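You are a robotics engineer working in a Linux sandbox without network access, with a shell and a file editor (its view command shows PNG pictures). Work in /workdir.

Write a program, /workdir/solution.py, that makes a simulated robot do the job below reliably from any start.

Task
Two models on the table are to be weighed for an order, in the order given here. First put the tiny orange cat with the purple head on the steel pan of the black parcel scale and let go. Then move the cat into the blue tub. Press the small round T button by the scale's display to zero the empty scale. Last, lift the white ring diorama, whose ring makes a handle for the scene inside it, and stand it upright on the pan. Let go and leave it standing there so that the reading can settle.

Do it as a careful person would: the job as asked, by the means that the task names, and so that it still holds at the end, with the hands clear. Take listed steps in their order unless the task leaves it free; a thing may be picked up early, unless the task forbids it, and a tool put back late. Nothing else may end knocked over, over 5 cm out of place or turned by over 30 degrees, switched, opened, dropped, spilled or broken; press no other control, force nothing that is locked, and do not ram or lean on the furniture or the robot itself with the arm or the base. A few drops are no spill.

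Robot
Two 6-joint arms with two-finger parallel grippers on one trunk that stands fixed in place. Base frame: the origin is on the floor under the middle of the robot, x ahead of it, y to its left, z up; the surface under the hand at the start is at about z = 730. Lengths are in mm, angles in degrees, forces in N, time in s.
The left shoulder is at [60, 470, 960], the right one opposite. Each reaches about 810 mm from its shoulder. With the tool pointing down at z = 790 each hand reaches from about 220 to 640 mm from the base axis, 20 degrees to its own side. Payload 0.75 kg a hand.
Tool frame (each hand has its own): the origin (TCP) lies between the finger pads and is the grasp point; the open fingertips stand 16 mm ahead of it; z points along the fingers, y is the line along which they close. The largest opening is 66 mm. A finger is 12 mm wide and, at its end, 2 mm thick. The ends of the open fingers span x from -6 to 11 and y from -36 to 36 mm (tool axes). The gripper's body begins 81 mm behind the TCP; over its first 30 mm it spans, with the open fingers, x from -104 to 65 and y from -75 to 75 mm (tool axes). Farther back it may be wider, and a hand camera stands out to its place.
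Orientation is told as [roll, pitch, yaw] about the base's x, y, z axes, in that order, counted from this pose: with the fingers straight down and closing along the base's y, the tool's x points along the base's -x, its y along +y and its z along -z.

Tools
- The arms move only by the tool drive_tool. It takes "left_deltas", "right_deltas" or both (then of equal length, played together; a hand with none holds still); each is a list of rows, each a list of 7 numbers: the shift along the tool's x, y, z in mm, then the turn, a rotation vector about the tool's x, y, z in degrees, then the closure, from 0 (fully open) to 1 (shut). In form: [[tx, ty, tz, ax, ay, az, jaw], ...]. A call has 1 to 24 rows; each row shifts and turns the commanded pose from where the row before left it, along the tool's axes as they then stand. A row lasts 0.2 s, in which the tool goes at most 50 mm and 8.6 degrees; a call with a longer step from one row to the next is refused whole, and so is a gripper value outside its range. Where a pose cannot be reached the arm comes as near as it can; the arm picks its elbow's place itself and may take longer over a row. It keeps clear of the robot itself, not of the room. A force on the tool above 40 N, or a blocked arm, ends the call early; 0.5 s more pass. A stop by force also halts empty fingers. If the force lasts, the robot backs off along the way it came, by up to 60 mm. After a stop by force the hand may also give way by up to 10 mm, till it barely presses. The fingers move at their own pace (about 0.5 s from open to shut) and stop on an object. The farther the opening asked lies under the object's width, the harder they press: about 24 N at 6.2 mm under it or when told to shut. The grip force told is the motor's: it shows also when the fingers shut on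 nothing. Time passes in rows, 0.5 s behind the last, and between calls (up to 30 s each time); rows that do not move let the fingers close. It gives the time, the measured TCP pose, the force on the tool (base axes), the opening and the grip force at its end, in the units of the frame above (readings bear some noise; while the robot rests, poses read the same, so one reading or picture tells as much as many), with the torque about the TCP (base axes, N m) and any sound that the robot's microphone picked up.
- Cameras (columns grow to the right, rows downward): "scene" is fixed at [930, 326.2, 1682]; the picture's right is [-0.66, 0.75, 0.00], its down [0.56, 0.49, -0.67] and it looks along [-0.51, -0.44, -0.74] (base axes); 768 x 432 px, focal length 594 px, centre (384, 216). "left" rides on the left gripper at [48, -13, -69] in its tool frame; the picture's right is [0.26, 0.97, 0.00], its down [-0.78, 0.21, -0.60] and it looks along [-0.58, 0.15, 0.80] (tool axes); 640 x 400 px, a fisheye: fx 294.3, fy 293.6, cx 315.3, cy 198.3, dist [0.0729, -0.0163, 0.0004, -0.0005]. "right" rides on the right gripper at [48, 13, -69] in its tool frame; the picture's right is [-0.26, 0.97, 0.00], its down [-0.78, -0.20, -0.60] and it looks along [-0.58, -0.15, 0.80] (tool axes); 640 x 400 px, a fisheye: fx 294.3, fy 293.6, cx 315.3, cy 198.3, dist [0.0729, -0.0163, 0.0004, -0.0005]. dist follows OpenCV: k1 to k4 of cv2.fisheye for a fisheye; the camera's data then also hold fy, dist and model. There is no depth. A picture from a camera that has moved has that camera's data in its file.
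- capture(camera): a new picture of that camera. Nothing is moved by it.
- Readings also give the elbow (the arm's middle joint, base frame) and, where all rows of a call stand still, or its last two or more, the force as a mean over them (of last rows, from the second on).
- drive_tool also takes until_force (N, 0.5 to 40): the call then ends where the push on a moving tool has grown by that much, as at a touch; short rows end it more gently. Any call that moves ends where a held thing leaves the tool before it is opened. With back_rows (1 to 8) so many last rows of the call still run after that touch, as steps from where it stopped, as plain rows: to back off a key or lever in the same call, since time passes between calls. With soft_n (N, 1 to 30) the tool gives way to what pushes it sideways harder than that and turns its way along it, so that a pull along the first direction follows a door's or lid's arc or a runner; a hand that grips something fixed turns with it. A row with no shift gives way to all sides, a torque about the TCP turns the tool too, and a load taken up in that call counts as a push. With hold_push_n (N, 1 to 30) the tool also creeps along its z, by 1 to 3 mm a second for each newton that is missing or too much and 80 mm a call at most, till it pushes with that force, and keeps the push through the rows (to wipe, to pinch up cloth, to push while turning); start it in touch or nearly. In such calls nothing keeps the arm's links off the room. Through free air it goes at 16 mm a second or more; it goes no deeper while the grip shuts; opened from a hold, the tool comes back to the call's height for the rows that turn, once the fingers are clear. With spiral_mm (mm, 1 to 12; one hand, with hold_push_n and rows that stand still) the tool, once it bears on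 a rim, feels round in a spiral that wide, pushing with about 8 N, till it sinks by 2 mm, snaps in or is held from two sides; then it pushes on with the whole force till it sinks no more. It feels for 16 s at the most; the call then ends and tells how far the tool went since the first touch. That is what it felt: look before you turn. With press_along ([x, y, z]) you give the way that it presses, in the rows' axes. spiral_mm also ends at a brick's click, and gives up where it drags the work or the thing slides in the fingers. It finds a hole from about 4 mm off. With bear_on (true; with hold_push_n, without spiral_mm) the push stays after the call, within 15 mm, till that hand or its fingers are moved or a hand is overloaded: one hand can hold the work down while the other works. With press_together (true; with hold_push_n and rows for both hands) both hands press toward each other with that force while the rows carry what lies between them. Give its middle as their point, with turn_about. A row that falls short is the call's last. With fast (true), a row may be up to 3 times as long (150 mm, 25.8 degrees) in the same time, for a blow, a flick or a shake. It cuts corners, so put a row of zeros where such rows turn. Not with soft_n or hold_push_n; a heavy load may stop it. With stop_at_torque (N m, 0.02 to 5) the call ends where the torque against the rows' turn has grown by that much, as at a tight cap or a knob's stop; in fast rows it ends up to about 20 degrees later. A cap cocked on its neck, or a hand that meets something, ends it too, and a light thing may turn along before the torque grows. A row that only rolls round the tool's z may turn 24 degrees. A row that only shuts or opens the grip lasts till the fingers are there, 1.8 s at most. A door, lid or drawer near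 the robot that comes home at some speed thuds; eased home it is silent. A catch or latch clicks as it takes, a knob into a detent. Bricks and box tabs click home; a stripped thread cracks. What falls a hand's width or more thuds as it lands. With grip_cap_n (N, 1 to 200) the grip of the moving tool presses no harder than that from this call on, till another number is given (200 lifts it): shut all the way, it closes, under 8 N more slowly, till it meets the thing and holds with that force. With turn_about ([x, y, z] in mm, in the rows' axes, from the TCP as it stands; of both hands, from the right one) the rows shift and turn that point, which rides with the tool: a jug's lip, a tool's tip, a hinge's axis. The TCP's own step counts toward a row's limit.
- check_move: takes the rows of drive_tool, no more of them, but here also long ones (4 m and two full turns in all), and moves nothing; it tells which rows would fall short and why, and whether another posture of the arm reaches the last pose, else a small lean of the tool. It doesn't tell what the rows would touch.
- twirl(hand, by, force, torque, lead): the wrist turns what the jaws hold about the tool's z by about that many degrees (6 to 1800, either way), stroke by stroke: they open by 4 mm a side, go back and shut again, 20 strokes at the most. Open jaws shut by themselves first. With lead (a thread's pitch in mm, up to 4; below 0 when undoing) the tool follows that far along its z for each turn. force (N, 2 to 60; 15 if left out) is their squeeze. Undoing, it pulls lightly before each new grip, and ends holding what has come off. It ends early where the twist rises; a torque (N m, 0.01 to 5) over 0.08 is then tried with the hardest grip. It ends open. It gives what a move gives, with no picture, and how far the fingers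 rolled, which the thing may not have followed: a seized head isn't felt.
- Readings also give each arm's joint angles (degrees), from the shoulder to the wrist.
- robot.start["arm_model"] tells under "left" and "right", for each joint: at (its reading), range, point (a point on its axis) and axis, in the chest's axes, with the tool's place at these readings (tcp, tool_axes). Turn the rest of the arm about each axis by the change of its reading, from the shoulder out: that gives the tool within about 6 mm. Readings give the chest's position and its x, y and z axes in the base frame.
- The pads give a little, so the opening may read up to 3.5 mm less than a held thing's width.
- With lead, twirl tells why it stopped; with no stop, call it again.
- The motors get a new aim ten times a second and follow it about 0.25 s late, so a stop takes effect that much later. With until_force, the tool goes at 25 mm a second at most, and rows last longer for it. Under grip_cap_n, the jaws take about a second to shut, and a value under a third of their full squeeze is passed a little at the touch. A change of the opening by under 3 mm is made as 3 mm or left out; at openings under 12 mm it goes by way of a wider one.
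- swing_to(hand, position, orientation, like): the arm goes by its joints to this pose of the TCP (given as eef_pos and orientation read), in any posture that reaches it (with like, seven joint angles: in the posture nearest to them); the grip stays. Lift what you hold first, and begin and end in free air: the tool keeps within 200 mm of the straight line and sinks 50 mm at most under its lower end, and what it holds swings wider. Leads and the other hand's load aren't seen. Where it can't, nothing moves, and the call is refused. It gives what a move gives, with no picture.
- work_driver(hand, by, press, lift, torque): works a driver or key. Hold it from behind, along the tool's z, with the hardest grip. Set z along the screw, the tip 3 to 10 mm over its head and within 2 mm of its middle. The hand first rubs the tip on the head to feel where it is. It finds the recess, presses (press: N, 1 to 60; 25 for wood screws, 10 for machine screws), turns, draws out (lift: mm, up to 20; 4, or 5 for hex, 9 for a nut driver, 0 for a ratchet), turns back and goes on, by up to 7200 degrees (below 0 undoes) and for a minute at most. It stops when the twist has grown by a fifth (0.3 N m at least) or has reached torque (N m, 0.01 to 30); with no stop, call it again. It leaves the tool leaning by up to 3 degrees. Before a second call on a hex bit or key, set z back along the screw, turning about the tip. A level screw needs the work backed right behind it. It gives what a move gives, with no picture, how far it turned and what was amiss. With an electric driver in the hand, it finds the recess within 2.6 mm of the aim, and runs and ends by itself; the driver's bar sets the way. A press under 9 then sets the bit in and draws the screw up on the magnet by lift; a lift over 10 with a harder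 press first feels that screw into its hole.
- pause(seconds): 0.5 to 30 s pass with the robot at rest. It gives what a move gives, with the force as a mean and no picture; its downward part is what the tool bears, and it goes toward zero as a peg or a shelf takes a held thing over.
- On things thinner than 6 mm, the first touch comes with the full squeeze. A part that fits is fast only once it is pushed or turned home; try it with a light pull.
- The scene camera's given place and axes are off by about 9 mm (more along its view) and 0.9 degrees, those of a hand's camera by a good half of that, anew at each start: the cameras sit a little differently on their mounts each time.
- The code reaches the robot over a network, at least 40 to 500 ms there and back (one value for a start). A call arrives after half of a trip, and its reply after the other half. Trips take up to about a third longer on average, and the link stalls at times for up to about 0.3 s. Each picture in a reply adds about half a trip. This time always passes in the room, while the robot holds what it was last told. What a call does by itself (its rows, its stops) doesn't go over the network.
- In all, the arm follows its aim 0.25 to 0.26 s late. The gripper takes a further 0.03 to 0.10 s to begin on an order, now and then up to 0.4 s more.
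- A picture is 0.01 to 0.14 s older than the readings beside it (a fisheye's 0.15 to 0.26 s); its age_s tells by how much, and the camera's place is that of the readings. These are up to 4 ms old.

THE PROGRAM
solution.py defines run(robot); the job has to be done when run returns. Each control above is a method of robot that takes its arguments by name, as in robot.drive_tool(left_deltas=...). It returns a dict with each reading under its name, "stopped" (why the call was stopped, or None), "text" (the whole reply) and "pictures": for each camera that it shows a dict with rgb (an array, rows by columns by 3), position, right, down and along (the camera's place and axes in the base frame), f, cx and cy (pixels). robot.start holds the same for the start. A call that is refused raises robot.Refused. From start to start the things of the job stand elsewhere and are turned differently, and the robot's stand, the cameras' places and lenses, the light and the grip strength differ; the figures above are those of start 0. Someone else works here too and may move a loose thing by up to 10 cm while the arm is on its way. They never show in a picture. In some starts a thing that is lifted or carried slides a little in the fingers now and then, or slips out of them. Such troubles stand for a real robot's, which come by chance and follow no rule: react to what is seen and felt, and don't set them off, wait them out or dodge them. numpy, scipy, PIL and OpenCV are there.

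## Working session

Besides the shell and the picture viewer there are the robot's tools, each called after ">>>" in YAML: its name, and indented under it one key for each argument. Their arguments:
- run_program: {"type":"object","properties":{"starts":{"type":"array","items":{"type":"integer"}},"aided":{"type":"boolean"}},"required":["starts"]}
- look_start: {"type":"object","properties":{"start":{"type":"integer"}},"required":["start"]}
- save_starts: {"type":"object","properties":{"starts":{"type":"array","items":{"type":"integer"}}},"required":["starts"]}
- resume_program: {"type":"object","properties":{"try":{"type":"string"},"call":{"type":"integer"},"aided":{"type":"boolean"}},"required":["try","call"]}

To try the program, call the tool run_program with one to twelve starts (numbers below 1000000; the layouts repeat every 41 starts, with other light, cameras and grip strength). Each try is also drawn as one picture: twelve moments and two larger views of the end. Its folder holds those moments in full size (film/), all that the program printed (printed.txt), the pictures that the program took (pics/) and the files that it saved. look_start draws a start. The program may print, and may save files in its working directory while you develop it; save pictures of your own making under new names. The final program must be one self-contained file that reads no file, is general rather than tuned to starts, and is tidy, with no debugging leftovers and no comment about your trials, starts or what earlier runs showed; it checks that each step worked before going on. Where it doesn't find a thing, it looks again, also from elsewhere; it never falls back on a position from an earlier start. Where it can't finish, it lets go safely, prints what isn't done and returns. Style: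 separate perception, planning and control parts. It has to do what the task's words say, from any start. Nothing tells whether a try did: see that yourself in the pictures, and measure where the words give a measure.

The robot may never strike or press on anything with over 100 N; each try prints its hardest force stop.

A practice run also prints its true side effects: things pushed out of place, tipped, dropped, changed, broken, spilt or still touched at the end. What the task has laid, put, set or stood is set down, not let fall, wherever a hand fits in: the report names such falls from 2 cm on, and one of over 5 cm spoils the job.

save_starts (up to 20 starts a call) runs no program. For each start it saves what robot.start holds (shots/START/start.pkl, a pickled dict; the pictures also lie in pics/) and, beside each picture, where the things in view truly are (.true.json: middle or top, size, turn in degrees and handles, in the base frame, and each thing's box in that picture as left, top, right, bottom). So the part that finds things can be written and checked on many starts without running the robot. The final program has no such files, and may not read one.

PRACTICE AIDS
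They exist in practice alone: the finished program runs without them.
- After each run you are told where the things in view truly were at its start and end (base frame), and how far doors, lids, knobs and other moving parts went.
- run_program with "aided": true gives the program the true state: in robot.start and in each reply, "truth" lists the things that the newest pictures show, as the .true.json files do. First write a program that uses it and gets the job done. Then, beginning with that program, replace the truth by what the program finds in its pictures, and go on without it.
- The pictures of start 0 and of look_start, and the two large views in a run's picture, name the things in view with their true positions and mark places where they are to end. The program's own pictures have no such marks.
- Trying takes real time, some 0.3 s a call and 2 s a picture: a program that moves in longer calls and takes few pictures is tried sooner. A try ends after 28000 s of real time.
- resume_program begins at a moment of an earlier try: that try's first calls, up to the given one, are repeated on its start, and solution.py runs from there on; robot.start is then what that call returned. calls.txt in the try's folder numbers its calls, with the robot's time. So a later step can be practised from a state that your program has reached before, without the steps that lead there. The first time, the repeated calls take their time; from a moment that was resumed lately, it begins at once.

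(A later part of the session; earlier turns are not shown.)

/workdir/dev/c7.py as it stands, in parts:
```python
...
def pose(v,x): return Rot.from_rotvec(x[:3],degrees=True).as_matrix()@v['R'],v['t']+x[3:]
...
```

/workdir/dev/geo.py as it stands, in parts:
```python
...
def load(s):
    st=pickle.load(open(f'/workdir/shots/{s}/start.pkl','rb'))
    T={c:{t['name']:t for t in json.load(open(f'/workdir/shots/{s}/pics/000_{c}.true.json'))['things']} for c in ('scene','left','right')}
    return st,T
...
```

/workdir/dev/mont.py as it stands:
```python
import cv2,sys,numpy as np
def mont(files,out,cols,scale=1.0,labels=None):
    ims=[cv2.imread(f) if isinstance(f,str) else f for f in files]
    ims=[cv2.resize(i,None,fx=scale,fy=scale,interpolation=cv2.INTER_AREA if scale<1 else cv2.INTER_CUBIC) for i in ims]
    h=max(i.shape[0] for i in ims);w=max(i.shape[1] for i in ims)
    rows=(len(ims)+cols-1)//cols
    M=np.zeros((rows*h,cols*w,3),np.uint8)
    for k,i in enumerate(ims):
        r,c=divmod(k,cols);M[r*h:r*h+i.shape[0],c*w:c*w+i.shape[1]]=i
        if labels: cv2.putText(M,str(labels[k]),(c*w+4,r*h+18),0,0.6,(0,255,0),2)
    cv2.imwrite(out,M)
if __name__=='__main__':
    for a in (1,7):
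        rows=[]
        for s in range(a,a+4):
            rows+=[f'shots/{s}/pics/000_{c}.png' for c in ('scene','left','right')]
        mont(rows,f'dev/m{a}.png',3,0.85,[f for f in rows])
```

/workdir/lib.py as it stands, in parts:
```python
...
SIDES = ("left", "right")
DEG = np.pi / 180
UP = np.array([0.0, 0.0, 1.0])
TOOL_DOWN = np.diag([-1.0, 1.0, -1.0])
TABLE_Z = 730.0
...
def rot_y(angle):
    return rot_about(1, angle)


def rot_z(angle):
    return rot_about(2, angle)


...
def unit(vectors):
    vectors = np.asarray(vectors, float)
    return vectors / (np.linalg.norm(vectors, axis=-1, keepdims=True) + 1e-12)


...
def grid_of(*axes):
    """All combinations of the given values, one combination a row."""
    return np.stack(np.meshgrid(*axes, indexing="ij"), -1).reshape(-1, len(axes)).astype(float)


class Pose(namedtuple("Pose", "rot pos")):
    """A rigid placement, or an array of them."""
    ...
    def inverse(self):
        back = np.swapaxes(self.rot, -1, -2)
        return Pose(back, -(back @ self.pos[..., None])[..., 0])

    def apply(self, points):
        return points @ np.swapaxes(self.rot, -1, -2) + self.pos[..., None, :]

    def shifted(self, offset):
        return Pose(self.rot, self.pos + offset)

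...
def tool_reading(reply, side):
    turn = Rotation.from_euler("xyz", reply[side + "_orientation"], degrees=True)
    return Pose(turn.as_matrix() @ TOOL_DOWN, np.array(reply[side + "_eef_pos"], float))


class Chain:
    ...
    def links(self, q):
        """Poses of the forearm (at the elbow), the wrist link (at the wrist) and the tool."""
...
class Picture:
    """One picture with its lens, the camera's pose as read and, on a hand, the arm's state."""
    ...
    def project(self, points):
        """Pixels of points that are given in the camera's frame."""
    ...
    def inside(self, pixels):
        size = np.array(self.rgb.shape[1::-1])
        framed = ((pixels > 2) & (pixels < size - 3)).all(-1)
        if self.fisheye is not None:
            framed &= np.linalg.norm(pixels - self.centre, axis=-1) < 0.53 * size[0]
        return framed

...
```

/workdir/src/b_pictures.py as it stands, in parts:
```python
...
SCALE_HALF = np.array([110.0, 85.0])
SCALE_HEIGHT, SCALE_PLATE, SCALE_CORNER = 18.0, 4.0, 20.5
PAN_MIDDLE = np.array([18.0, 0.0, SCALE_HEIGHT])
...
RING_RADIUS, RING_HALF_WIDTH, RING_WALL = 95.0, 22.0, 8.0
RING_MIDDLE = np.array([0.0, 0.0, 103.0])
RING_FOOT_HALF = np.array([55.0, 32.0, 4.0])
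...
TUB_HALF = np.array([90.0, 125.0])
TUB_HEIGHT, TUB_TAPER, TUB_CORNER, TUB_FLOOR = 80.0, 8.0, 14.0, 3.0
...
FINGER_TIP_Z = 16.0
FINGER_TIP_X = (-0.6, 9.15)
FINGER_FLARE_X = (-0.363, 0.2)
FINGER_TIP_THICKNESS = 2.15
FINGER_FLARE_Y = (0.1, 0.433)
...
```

```bash
cd /workdir && head -c 6000 runs/006_start0/printed.txt | grep -v '^right_\|^chest'
```

```text
go t 4.3 e [ 0.07  1.84 -0.41 -1.06  0.35  0.53] d [ -0.2  -2.7 -11.7] z 938.3 F [17.2, -1.5, -0.2] 
down t 5.9 e [ 0.17 -0.13 -0.4  -1.26  0.31  0.73] d [ 1.5 -2.6  2.7] z 852.7 F [3.1, 1.1, 5.1] 
  wait t 7.2 e [ 0.17 -0.03 -0.3  -1.26  0.11  0.73] d [ 1.5 -2.8  1.9] z 851.9 F [2.19, 0.37, 5.77] 
  wait t 9.0 e [ 0.17 -0.03 -0.3  -1.26  0.11  0.73] d [ 1.5 -2.8  1.8] z 851.8 F [2.33, 0.51, 5.95] 
  wait t 12.7 e [ 0.17 -0.03 -0.3  -1.26  0.11  0.73] d [ 1.5 -2.8  1.8] z 851.8 F [2.37, 0.47, 5.78] 
up t 13.9 e [ 0.17  2.11  0.39 -1.26 -0.53  0.73] d [ -3.5  -2.6 -16.8] z 883.2 F [0.2, -0.2, -8.9] 
  wait t 15.2 e [ 0.17  2.11  0.29 -1.26 -0.33  0.73] d [ -3.6  -2.6 -16.4] z 883.6 F [0.29, 0.1, -9.0] 
  wait t 17.0 e [ 0.17  2.11  0.29 -1.26 -0.33  0.73] d [ -3.6  -2.6 -16.3] z 883.7 F [0.27, 0.28, -9.15] 
  wait t 20.8 e [ 0.17  2.11  0.29 -1.26 -0.33  0.73] d [ -3.6  -2.6 -16.3] z 883.7 F [0.26, 0.52, -8.91] 
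small t 21.7 e [ 0.17  1.87  0.03 -1.26  0.17  0.73] d [ -3.5  -2.6 -13.3] z 883.7 F [7.0, -0.3, -4.7] 
small t 22.7 e [ 0.17  1.63 -0.22 -1.26  0.37  0.73] d [ -2.4  -2.7 -10.5] z 883.5 F [8.6, 0.1, -3.2] 
small t 23.7 e [ 0.17  1.38 -0.47 -1.26  0.27  0.73] d [-0.6 -2.9 -7.7] z 883.3 F [13.2, -1.7, -0.6] 
small t 24.7 e [ 0.17  1.13 -0.31 -1.26  0.26  0.73] d [-0.7 -2.7 -6.3] z 881.7 F [10.8, -1.3, 1.6] 
small t 25.7 e [ 0.17  0.87 -0.45 -1.26  0.35  0.73] d [-0.  -2.6 -3.8] z 881.2 F [8.4, -0.5, 2.2] 
small t 26.7 e [ 0.17  0.43 -0.43 -1.26  0.17  0.73] d [ 0.7 -3.  -0.9] z 879.1 F [5.5, -1.4, 4.4] 
small t 27.7 e [ 0.17 -0.02 -0.2  -1.26  0.19  0.83] d [ 0.3 -2.7  1.6] z 876.6 F [2.5, -0.9, 5.8] 
small t 28.7 e [ 0.17 -0.28 -0.25 -1.26  0.2   0.73] d [ 1.  -2.8  3.2] z 873.2 F [2.4, 0.4, 5.8] 
slow down t 31.3 e [-0.03 -0.25 -0.33 -1.36  0.35  0.83] d [ 1.5 -3.6  3.5] z 803.5 F [2.9, 1.5, 5.8] 
  wait t 32.6 e [-0.03 -0.25 -0.33 -1.36  0.25  0.83] d [ 1.6 -3.6  3.2] z 803.2 F [2.66, 0.58, 5.77] 
  wait t 34.4 e [-0.03 -0.25 -0.33 -1.36  0.25  0.83] d [ 1.6 -3.6  3.2] z 803.2 F [2.8, 0.48, 5.84] 
press780 t 36.7 e [-0.03 -0.26 -0.1  -1.46  0.14  0.93] d [ 0.6 -4.   2.9] z 782.9 F [2.85, 0.22, 5.58] 
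press760 t 38.9 e [-0.03 -0.31 -0.22 -1.56  0.21  1.03] d [ 1.  -4.1  2.9] z 762.9 F [2.25, 0.39, 5.5] 
press750 t 40.8 e [-0.03 -0.38 -0.19 -1.56  0.25  1.03] d [ 0.9 -4.4  3.4] z 753.4 F [2.78, 0.06, 5.34] 
press740 t 42.9 e [-0.03 -0.68 -0.1  -1.56  0.76  1.13] d [ 0.3 -4.2  5.6] z 745.6 F [-7.92, 2.6, 12.79] 
press730 t 44.6 e [-0.03 -2.11  0.06 -1.56  1.83  1.13] d [ 0.7 -4.  15.1] z 745.1 F [-15.98, 4.33, 31.88] 
press720 t 45.8 e [-0.13 -3.56  0.28 -1.56  3.06  1.03] d [ 0.4 -4.9 25.6] z 745.6 F [4.0, -0.4, 5.5] stopped in row 2 (left hand): the force on the tool passed its limit at 50 N (the readings are from after the stop); the commanded pose is now the measured one
press710 t 47.6 e [-0.13 -5.04  0.66 -1.56  4.16  1.03] d [ 0.6 -4.9 35.3] z 745.3 F [-8.74, 0.39, 20.59] 
press700 t 49.1 e [-0.13 -6.64  1.   -1.56  5.31  0.93] d [ 0.4 -4.9 45.6] z 745.6 F [-17.1, 1.15, 35.12] stopped in row 4 (left hand): the force on the tool passed its limit at 42 N (the readings are from after the stop); the commanded pose is now the measured one
press690 t 50.9 e [-0.23 -8.07  1.41 -1.56  6.33  0.93] d [ 0.6 -5.  55.4] z 745.4 F [-8.55, 1.51, 18.97] 
  wait t 53.6 e [-0.23 -8.07  1.41 -1.56  6.33  0.93] d [ 0.6 -5.  55.4] z 745.4 F [-8.48, 1.67, 19.13] 
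back t 55.9 e [-0.03 -3.65 -1.33 -1.26  6.15  0.83] d [-3.8 -3.5 33.2] z 833.2 F [-0.92, -0.75, -8.73] 
until t 60.7 e [-0.03 -7.34  0.7  -1.26  5.41  0.83] d [ 5.4 -3.9 52.4] z 752.4 F [3.6, -0.1, 5.6] 
time_s: 60.7
left_eef_pos: [485.4, 416.1, 752.4]
left_orientation: [-1.0, -1.2, 0.1]
left_wrist_force: [3.6, -0.1, 5.6]
left_ft_torque: [0.12, 0.41, -0.04]
left_grip_width: 0.0
left_grasp_force: 0.0
left_joint angles: [6.8, 34.9, 0.0, 102.3, 1.3, 41.6, 5.9]
left_elbow: [278.9, 443.9, 1172.0]
left joints allow a turn about the tool's z of: [180.0, -170.0]
stops so far: 2, the hardest at 50 N
  wait t 62.5 e [-0.03 -7.34  0.7  -1.26  5.31  0.83] d [ 5.3 -3.9 52.2] z 752.2 F [3.42, 0.24, 5.52] 
up50 t 64.1 e [ -0.03 -11.64   0.8   -1.26  11.71   0.83] d [-2.6 -3.  83.9] z 783.9 F [5.31, -1.43, -8.32] 
swing t 65.1 e [ 0.07  2.05  0.17  0.04 -0.55 -0.07] d [ -5.4   0.9 -15.8] z 784.2 F [11.7, -1.3, -8.3] 
time_s: 65.1
left_eef_pos: [474.6, 420.9, 784.2]
left_orientation: [0.2, 1.7, 0.1]
left_wrist_force: [11.7, -1.3, -8.3]
left_ft_torque: [-0.12, -0.41, 0.0]
left_grip_width: 0.0
left_grasp_force: 0.1
left_joint angles: [6.7, 30.5, 0.0, 102.4, 0.0, 48.8, 6.8]
left_elbow: [262.1, 446.0, 1187.9]
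stops so far: 2, the hardest at 50 N
  wait t 66.8 e [ 0.07  2.05  0.17  0.14 -0.55 -0.07] d [ -5.4   1.  -15.8] z 784.2 F [11.76, -0.69, -7.76] 
up t 68.4 e [-0.13  2.27  0.7   0.14 -0.49 -0.27] d [ -7.6   0.3 -19.7] z 830.3 F [-0.34, 0.71, -8.53] 
near t 71.8 e [-0.03  0.02 -0.35  0.14  0.71 -0.27] d [-0.5 -0.1  0.8] z 745.8 F [2.07, 0.02, 9.45] 
hold t 74.6 e [-0.03  0.12 -0.25  0.14  0.41 -0.27] d [-0.2  0.1  0.4] z 745.4 F [-6.44, 1.15, 24.25] 
time_s: 74.6
left_eef_pos: [479.8, 420.1, 745.4]
left_orientation: [0.1, 0.3, 0.1]
left_wrist_force: [-7.4, 1.4, 23.8]
left_mean force: 
```

```bash
cd /workdir && cat > dev/c15.py <<'E'
import sys,pickle,glob;sys.path[:0]=['dev','.']
from lib import *
from mont import mont
C=[]
for s in range(60):
    st=pickle.load(open(f'shots/{s}/start.pkl','rb'));p=Picture('scene',st['pictures']['scene'])
    for h in SIDES:
        t=p.read_pose.inverse()@tool_reading(st,h)
        u=p.project(t.apply(grid_of([-104,65],[-75,75],[16,-200])))
        if p.inside(u).all():
            eye=unit(t.inverse().pos-[0,0,-90]);C.append((abs(eye[1]),p.focal[0]/np.linalg.norm(t.pos),s,h,p,t,eye))
C.sort(key=lambda c:-c[0]*c[1]);ims=[]
for _,k,s,h,p,t,eye in C[:12]:
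    z=4;im=cv2.resize((255*(p.rgb[...,::-1]/255.)**.55).astype(np.uint8),None,fx=z,fy=z,interpolation=cv2.INTER_CUBIC)
    U=lambda P:((p.project(t.apply(np.array(P,float)))+.5)*z).astype(int)
    for a,b in (([0,0,16],[0,0,-200]),([-104,0,-81],[65,0,-81]),([-104,0,-111],[65,0,-111]),([0,-75,-81],[0,75,-81])):
        u=U([a,b]);cv2.line(im,tuple(map(int,u[0])),tuple(map(int,u[1])),(0,0,255),1)
    cv2.circle(im,tuple(map(int,U([[48,13*(1 if h=='right' else -1),-69]])[0])),5,(0,255,0),-1)
    c=U([[-10,0,-90]])[0];r=int(150*k*z)
    ims.append(cv2.resize(cv2.getRectSubPix(im,(2*r,2*r),tuple(map(float,c))),(450,450)));print(s,h,eye.round(2),round(k,2))
mont(ims,'dev/a.png',4)
E
python dev/c15.py
```

```text
47 left [-0.14  0.88 -0.46] 0.82
57 left [-0.35  0.8  -0.49] 0.81
32 right [-0.04 -0.92 -0.4 ] 0.55
49 left [-0.62  0.65 -0.45] 0.78
30 left [-0.5   0.7  -0.52] 0.71
38 left [-0.57  0.67 -0.47] 0.7
32 left [-0.02 -0.93 -0.38] 0.44
37 left [-0.63  0.58 -0.51] 0.7
43 left [-0.39  0.71 -0.59] 0.52
27 left [-0.67  0.51 -0.54] 0.71
34 left [-0.68  0.45 -0.58] 0.71
35 right [-0.66 -0.54 -0.52] 0.58
```

View /workdir/dev/a.png

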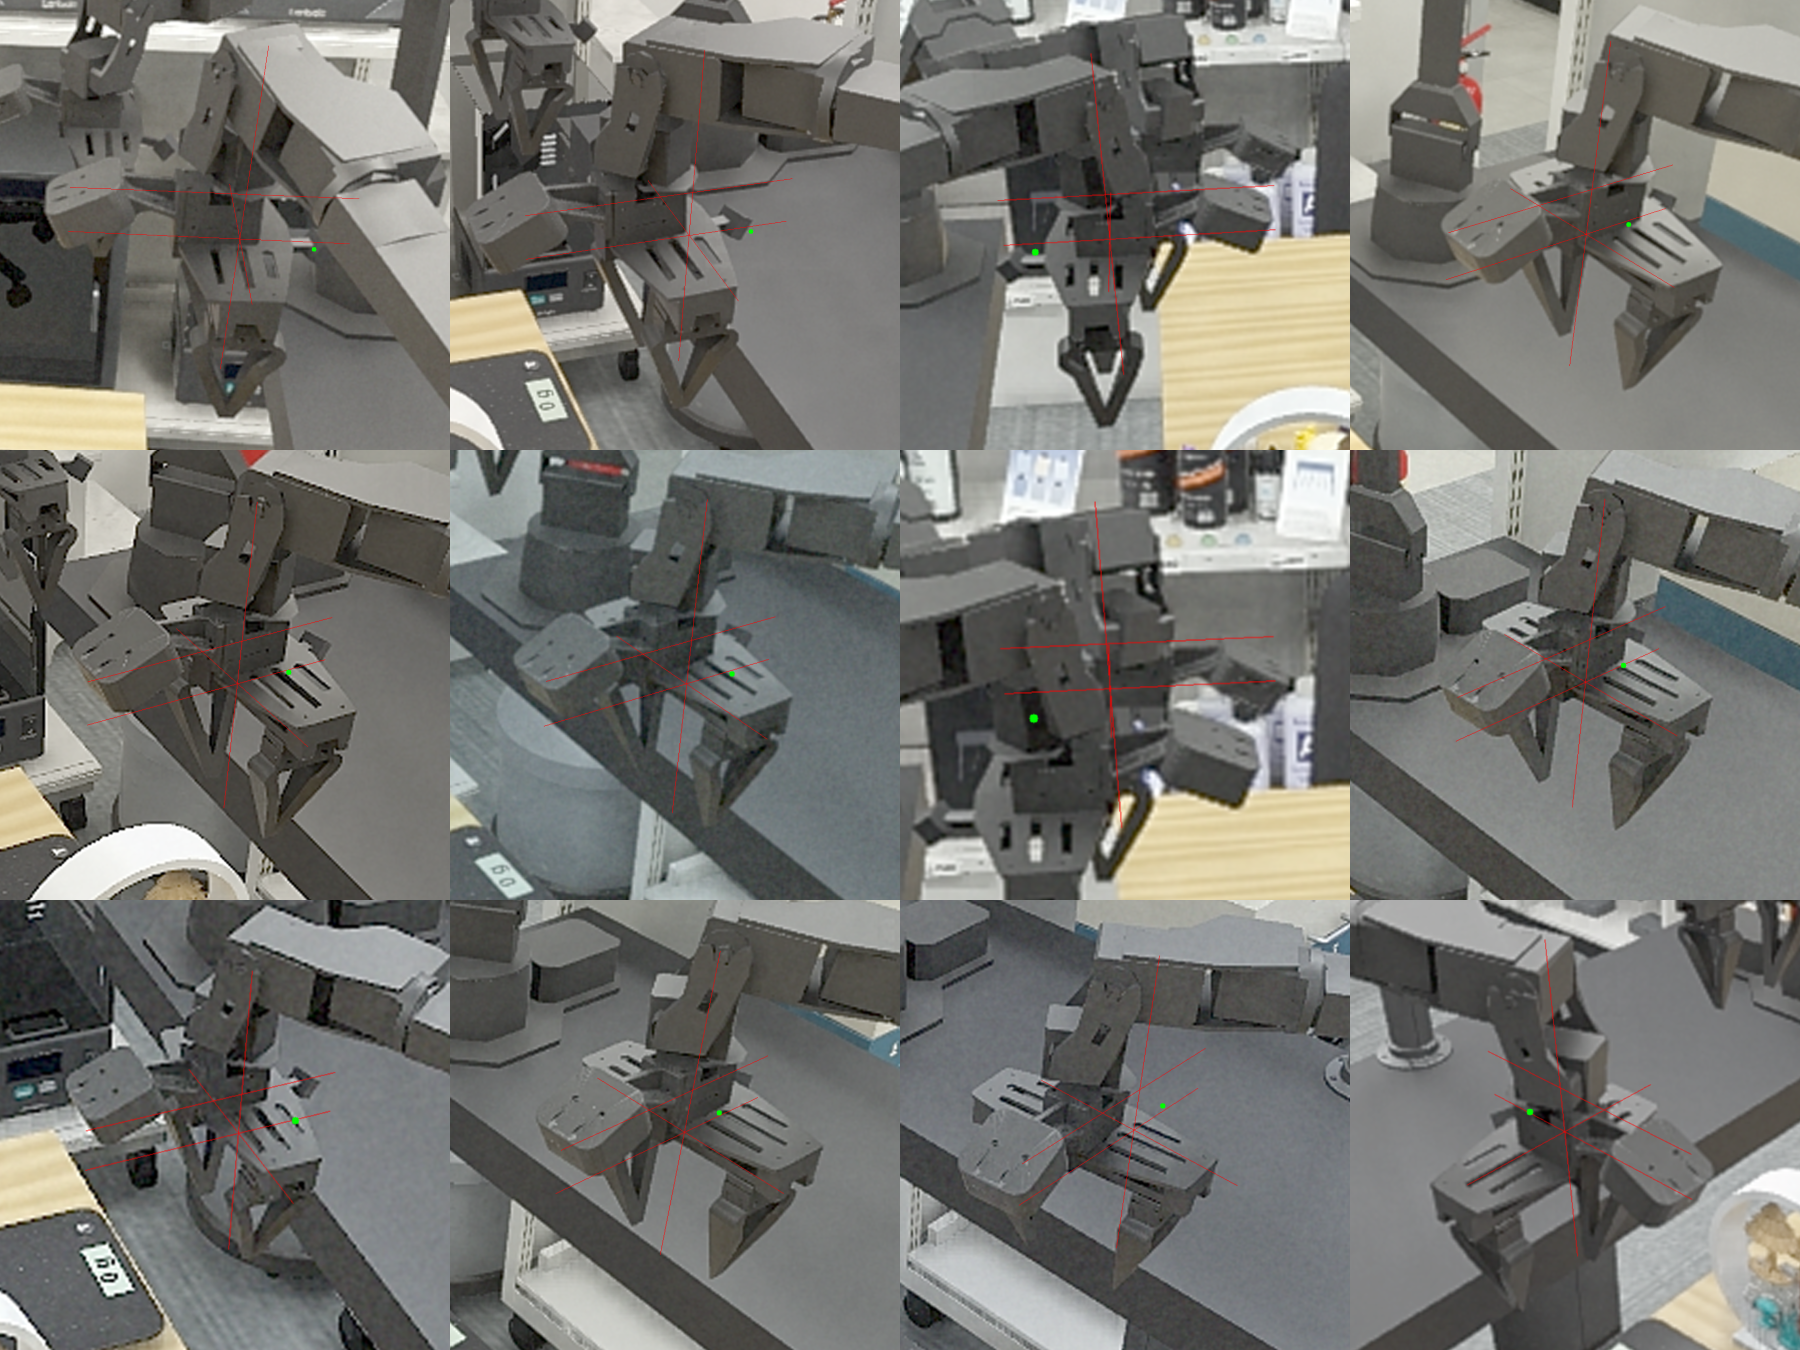

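```bash
cd /workdir && cat > dev/c16.py <<'E'
import sys,pickle,glob;sys.path[:0]=['dev','.']
from lib import *
from mont import mont
ims=[]
for s in(0,1,2,3):
    st=pickle.load(open(f'shots/{s}/start.pkl','rb'));p=Picture('scene',st['pictures']['scene']);im=(255*(p.rgb[...,::-1]/255.)**.6).astype(np.uint8)
    for x,z,c in((170,833,(0,0,255)),(60,833,(0,255,0)),(300,730,(255,0,0)),(250,730,(255,255,0))):
        u=p.project(p.read_pose.inverse().apply(grid_of([x],[-600,600],[z]))).astype(int);cv2.line(im,tuple(map(int,u[0])),tuple(map(int,u[1])),c,1)
    ims.append(im)
mont(ims,'dev/a.png',2)
E
python dev/c16.py
```

```text
(no output)
```

View /workdir/dev/a.png

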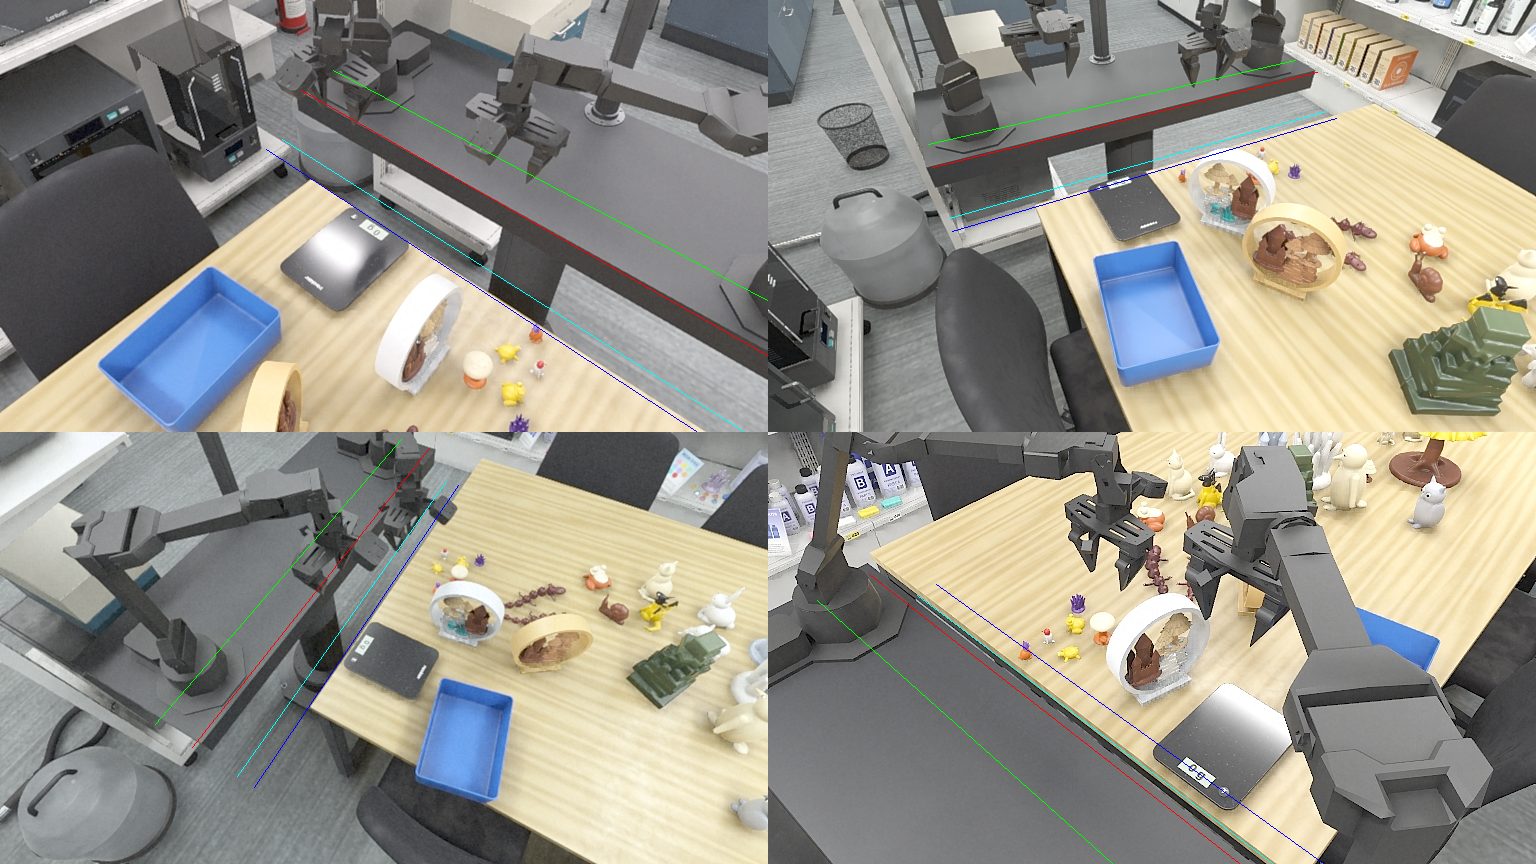

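```bash
cd /workdir && sed -i 's/SCALE_HEIGHT, SCALE_PLATE, SCALE_CORNER = 18.0, 4.0, 20.5/SCALE_HEIGHT, SCALE_PLATE, SCALE_CORNER = 18.0, 4.0, 20.5/' src/b_pictures.py && cat > src/d_planning.py <<'E'


# ======================================================================================
# Planning: bodies and clearance
# ======================================================================================

STAND_FRONT, STAND_ABOVE_SHOULDER = 185.0, -125.0
TOUCH_ALLOWANCE = 14.0


class Spheres(namedtuple("Spheres", "centre radius touching")):
    """A body as spheres. The touching ones are meant to come close to the surface under them."""

    @staticmethod
    def of(centres, radius, touching=False):
        centres = np.reshape(centres, (-1, 3)).astype(float)
        return Spheres(centres, np.full(len(centres), float(radius)), np.full(len(centres), touching))

    @staticmethod
    def join(parts):
        return Spheres(*(np.concatenate(column) for column in zip(*parts)))

    def placed(self, pose):
        return self._replace(centre=pose.apply(self.centre))


def hand_spheres(side, opening):
    parts, camera_y = [], 13 if side == "right" else -13
    for depth in (1.3, 6, 13, 22, 33, 46, 62):
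        radius = (FINGER_TIP_THICKNESS + (FINGER_FLARE_Y[1] - FINGER_FLARE_Y[0]) * depth) / 2
        back, front = (FINGER_TIP_X[i] + FINGER_FLARE_X[i] * depth for i in (0, 1))
        across = opening / 2 + FINGER_FLARE_Y[0] * depth + radius
        centres = grid_of([back + radius, front - radius], [-across, across], [FINGER_TIP_Z - depth])
        parts.append(Spheres.of(centres, radius, touching=depth < 30))
    knuckle = opening / 2 + 20
    return Spheres.join(parts + [
        Spheres.of(grid_of([-14, 14], [-knuckle, knuckle], [-55]), 16),
        Spheres.of(grid_of([-13, 13], [-60, -30, 0, 30, 60], [-80]), 17),
        Spheres.of([[52, camera_y, -76], [36, camera_y, -82]], 15),
        Spheres.of([[-84, -8, -96], [-84, 8, -96], [-50, 0, -104]], 27),
        Spheres.of(grid_of([0], [0], [-110, -135, -160, -185, -210]), 35)])


def ring_spheres():
    band = RING_MIDDLE + (RING_RADIUS - 8) * rot_y(np.arange(-135, 136, 15) * DEG)[..., 2]
    foot = grid_of([-51, -17, 17, 51], [-28, 0, 28], [4])
    return Spheres.join([Spheres.of(band + [0, side * (RING_HALF_WIDTH - 8), 0], 9) for side in (-1, 1)]
                        + [Spheres.of(foot, 4, touching=True)])


def box_distance(points, half):
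    beyond = np.abs(points) - half
    return np.linalg.norm(np.maximum(beyond, 0), axis=-1) + np.minimum(beyond.max(-1), 0)


def ring_distance(points):
    radial = np.hypot(points[..., 0], points[..., 2] - RING_MIDDLE[2])
    disc = box_distance(np.stack([radial, points[..., 1]], -1), [RING_RADIUS, RING_HALF_WIDTH])
    return np.minimum(disc, box_distance(points - RING_FOOT_HALF[2] * UP, RING_FOOT_HALF))


def tub_wall_distance(points):
    height = np.clip(points[..., 2:], 0, TUB_HEIGHT)
    half = TUB_HALF - TUB_CORNER - TUB_TAPER * (1 - height / TUB_HEIGHT)
    wall = np.abs(box_distance(points[..., :2], half) - TUB_CORNER + 1.5) - 1.5
    return np.hypot(np.maximum(wall, 0), points[..., 2] - height[..., 0])


def scale_distance(points):
    return box_distance(points - SCALE_HEIGHT / 2 * UP, np.append(SCALE_HALF, SCALE_HEIGHT / 2))


class Room:
    """Everything that a hand has to keep clear of."""

    def __init__(self, things, ground, stand_top, spheres):
        self.frames = {name: pose.inverse() for name, pose in things.items()}
        self.ground, self.stand_top, self.spheres = ground, stand_top, spheres

    def above_surfaces(self, points):
        height = points[:, 2] - TABLE_Z
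        if "scale" in self.frames:
            height = np.minimum(height, scale_distance(self.frames["scale"].apply(points)))
        return height

    def from_obstacles(self, points):
        stand = np.hypot(np.maximum(points[:, 0] - STAND_FRONT, 0), np.maximum(points[:, 2] - self.stand_top, 0))
        gaps = [stand, self.ground.clutter_distance(points)]
        gaps += [distance(self.frames[name].apply(points))
                 for name, distance in (("ring", ring_distance), ("tub", tub_wall_distance)) if name in self.frames]
        gaps += [np.linalg.norm(points - centre, axis=1) - radius for centre, radius, _ in zip(*self.spheres)]
        return np.min(gaps, axis=0)

    def clearance(self, centres, body, allowance):
        """The least gap of a body, for each set of places of its spheres."""
        points, shape = centres.reshape(-1, 3), centres.shape[:-1]
        gaps = np.minimum(self.above_surfaces(points).reshape(shape) + allowance * body.touching,
                          self.from_obstacles(points).reshape(shape))
        return (gaps - body.radius).min(-1)


class Mover:
    """One arm with its true joint offsets, its fingers and its load, in a room."""

    FOREARM = Spheres.of(grid_of([0], [0], np.arange(0, 290, 36)), 36)

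    def __init__(self, side, chain, offsets, room, opening, load=None):
        self.side, self.chain, self.offsets, self.room = side, chain, offsets, room
        self.hand = Spheres.join([hand_spheres(side, opening)] + ([load] if load else []))
        self.body = Spheres.join([self.hand, self.FOREARM])

    def solve(self, tool):
        """Joint readings that bring the tool to these true poses, and their slack."""
        q = self.chain.solve(tool.shifted(-self.offsets.base))[0] - self.offsets.joints
        return q, self.chain.slack(q)

    def tool(self, q):
        return self.chain.tool(q + self.offsets.joints).shifted(self.offsets.base)

    def clearance(self, q, allowance=0.0):
        gaps = [np.zeros(0)]
        for start in range(0, len(q), 1000):
            fore, _, tool = self.chain.links(q[start:start + 1000] + self.offsets.joints)
            centres = np.concatenate([tool.apply(self.hand.centre), fore.apply(self.FOREARM.centre)], 1)
            gaps.append(self.room.clearance(centres + self.offsets.base, self.body, allowance))
        return np.concatenate(gaps)


# ======================================================================================
# Planning: paths
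# ======================================================================================

TRAVEL_MARGINS = (24.0, 15.0, 8.0)
JOINT_REACHES = np.array([550.0, 550.0, 400.0, 150.0, 200.0, 100.0])


def tool_turn(azimuth, tilt):
    """A tool whose fingers close level and lean from straight down towards the azimuth."""
    return rot_z(azimuth) @ rot_y(-np.asarray(tilt)) @ TOOL_DOWN


def azimuth_and_tilt(rot):
    azimuth = np.arctan2(-rot[..., 0, 1], rot[..., 1, 1])
    ahead = rot[..., 0, 2] * np.cos(azimuth) + rot[..., 1, 2] * np.sin(azimuth)
    return azimuth, np.arctan2(ahead, -rot[..., 2, 2])


def sweep(change):
    """About how far the arm's parts travel for a change of the joints."""
    return np.linalg.norm(change * JOINT_REACHES, axis=-1)


def way_points(mover, start, goal, count, steady, rng):
    """Random postures around the way from start to goal. Steady ones keep the tool's tilt."""
    share = rng.uniform(-0.25, 1.25, (count, 1)).clip(0, 1)
    between = mover.tool(start + share * (goal - start))
    ends = mover.tool(np.array([start, goal]))
    azimuth, tilt = azimuth_and_tilt(between.rot)[0], azimuth_and_tilt(ends.rot)[1]
    tilt = tilt[0] + share[:, 0] * (tilt[1] - tilt[0])
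    wander = rng.uniform(0, 1, count)
    azimuth = azimuth + wander * rng.normal(0, 35 * DEG, count)
    if not steady:
        tilt = tilt + wander * rng.normal(0, 20 * DEG, count)
    pos = ends.pos[0] + share * (ends.pos[1] - ends.pos[0])
    pos[:, :2] += wander[:, None] * rng.normal(0, 90, (count, 2))
    pos[:, 2] += rng.uniform(0, 1, count) * np.maximum(TABLE_Z + 330 - pos[:, 2], 60)
    q, slack = mover.solve(Pose(tool_turn(azimuth, tilt), pos))
    return q[slack > 0]


def find_path(mover, start, goal, rng, upright=None, over_table=False):
    """Postures from start to goal whose straight joint moves stay clear, or None.
    `upright` is a direction in the tool's frame that has to stay vertical."""
    ends = np.array([start, goal])
    end_gaps = mover.clearance(ends)

    def free(q, margin):
        near_ends = np.maximum(end_gaps, 0)[:, None] - 1.5 + 0.12 * sweep(q - ends[:, None])
        good = mover.clearance(q) >= np.minimum(margin, near_ends.min(0))
        if upright is not None:
            good &= mover.tool(q).rot[:, 2] @ upright > np.cos(9 * DEG)
        return good

    for margin in TRAVEL_MARGINS:
        nodes = way_points(mover, start, goal, 900, upright is not None, rng)
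        nodes = np.vstack([ends, nodes[free(nodes, margin)][:160]])
        length = sweep(nodes[:, None] - nodes) + 40
        if over_table:
            outside = mover.room.ground.beyond_table(mover.tool(nodes).pos).clip(0, 40)
            length *= 1 + (outside[:, None] + outside) / 20
        checked = set()
        while len(checked) < 350:
            cost, before = dijkstra(length, indices=1, return_predecessors=True)
            if not np.isfinite(cost[0]):
                break
            route = [0]
            while route[-1] != 1:
                route.append(before[route[-1]])
            for a, b in zip(route, route[1:]):
                if (a, b) not in checked:
                    checked.add((a, b))
                    steps = int(sweep(nodes[b] - nodes[a]) / 12) + 3
                    if not free(np.linspace(nodes[a], nodes[b], steps), margin).all():
                        length[a, b] = length[b, a] = 0
                        break
            else:
                return nodes[route]
    return None
E
echo ok
```

```text
ok
```

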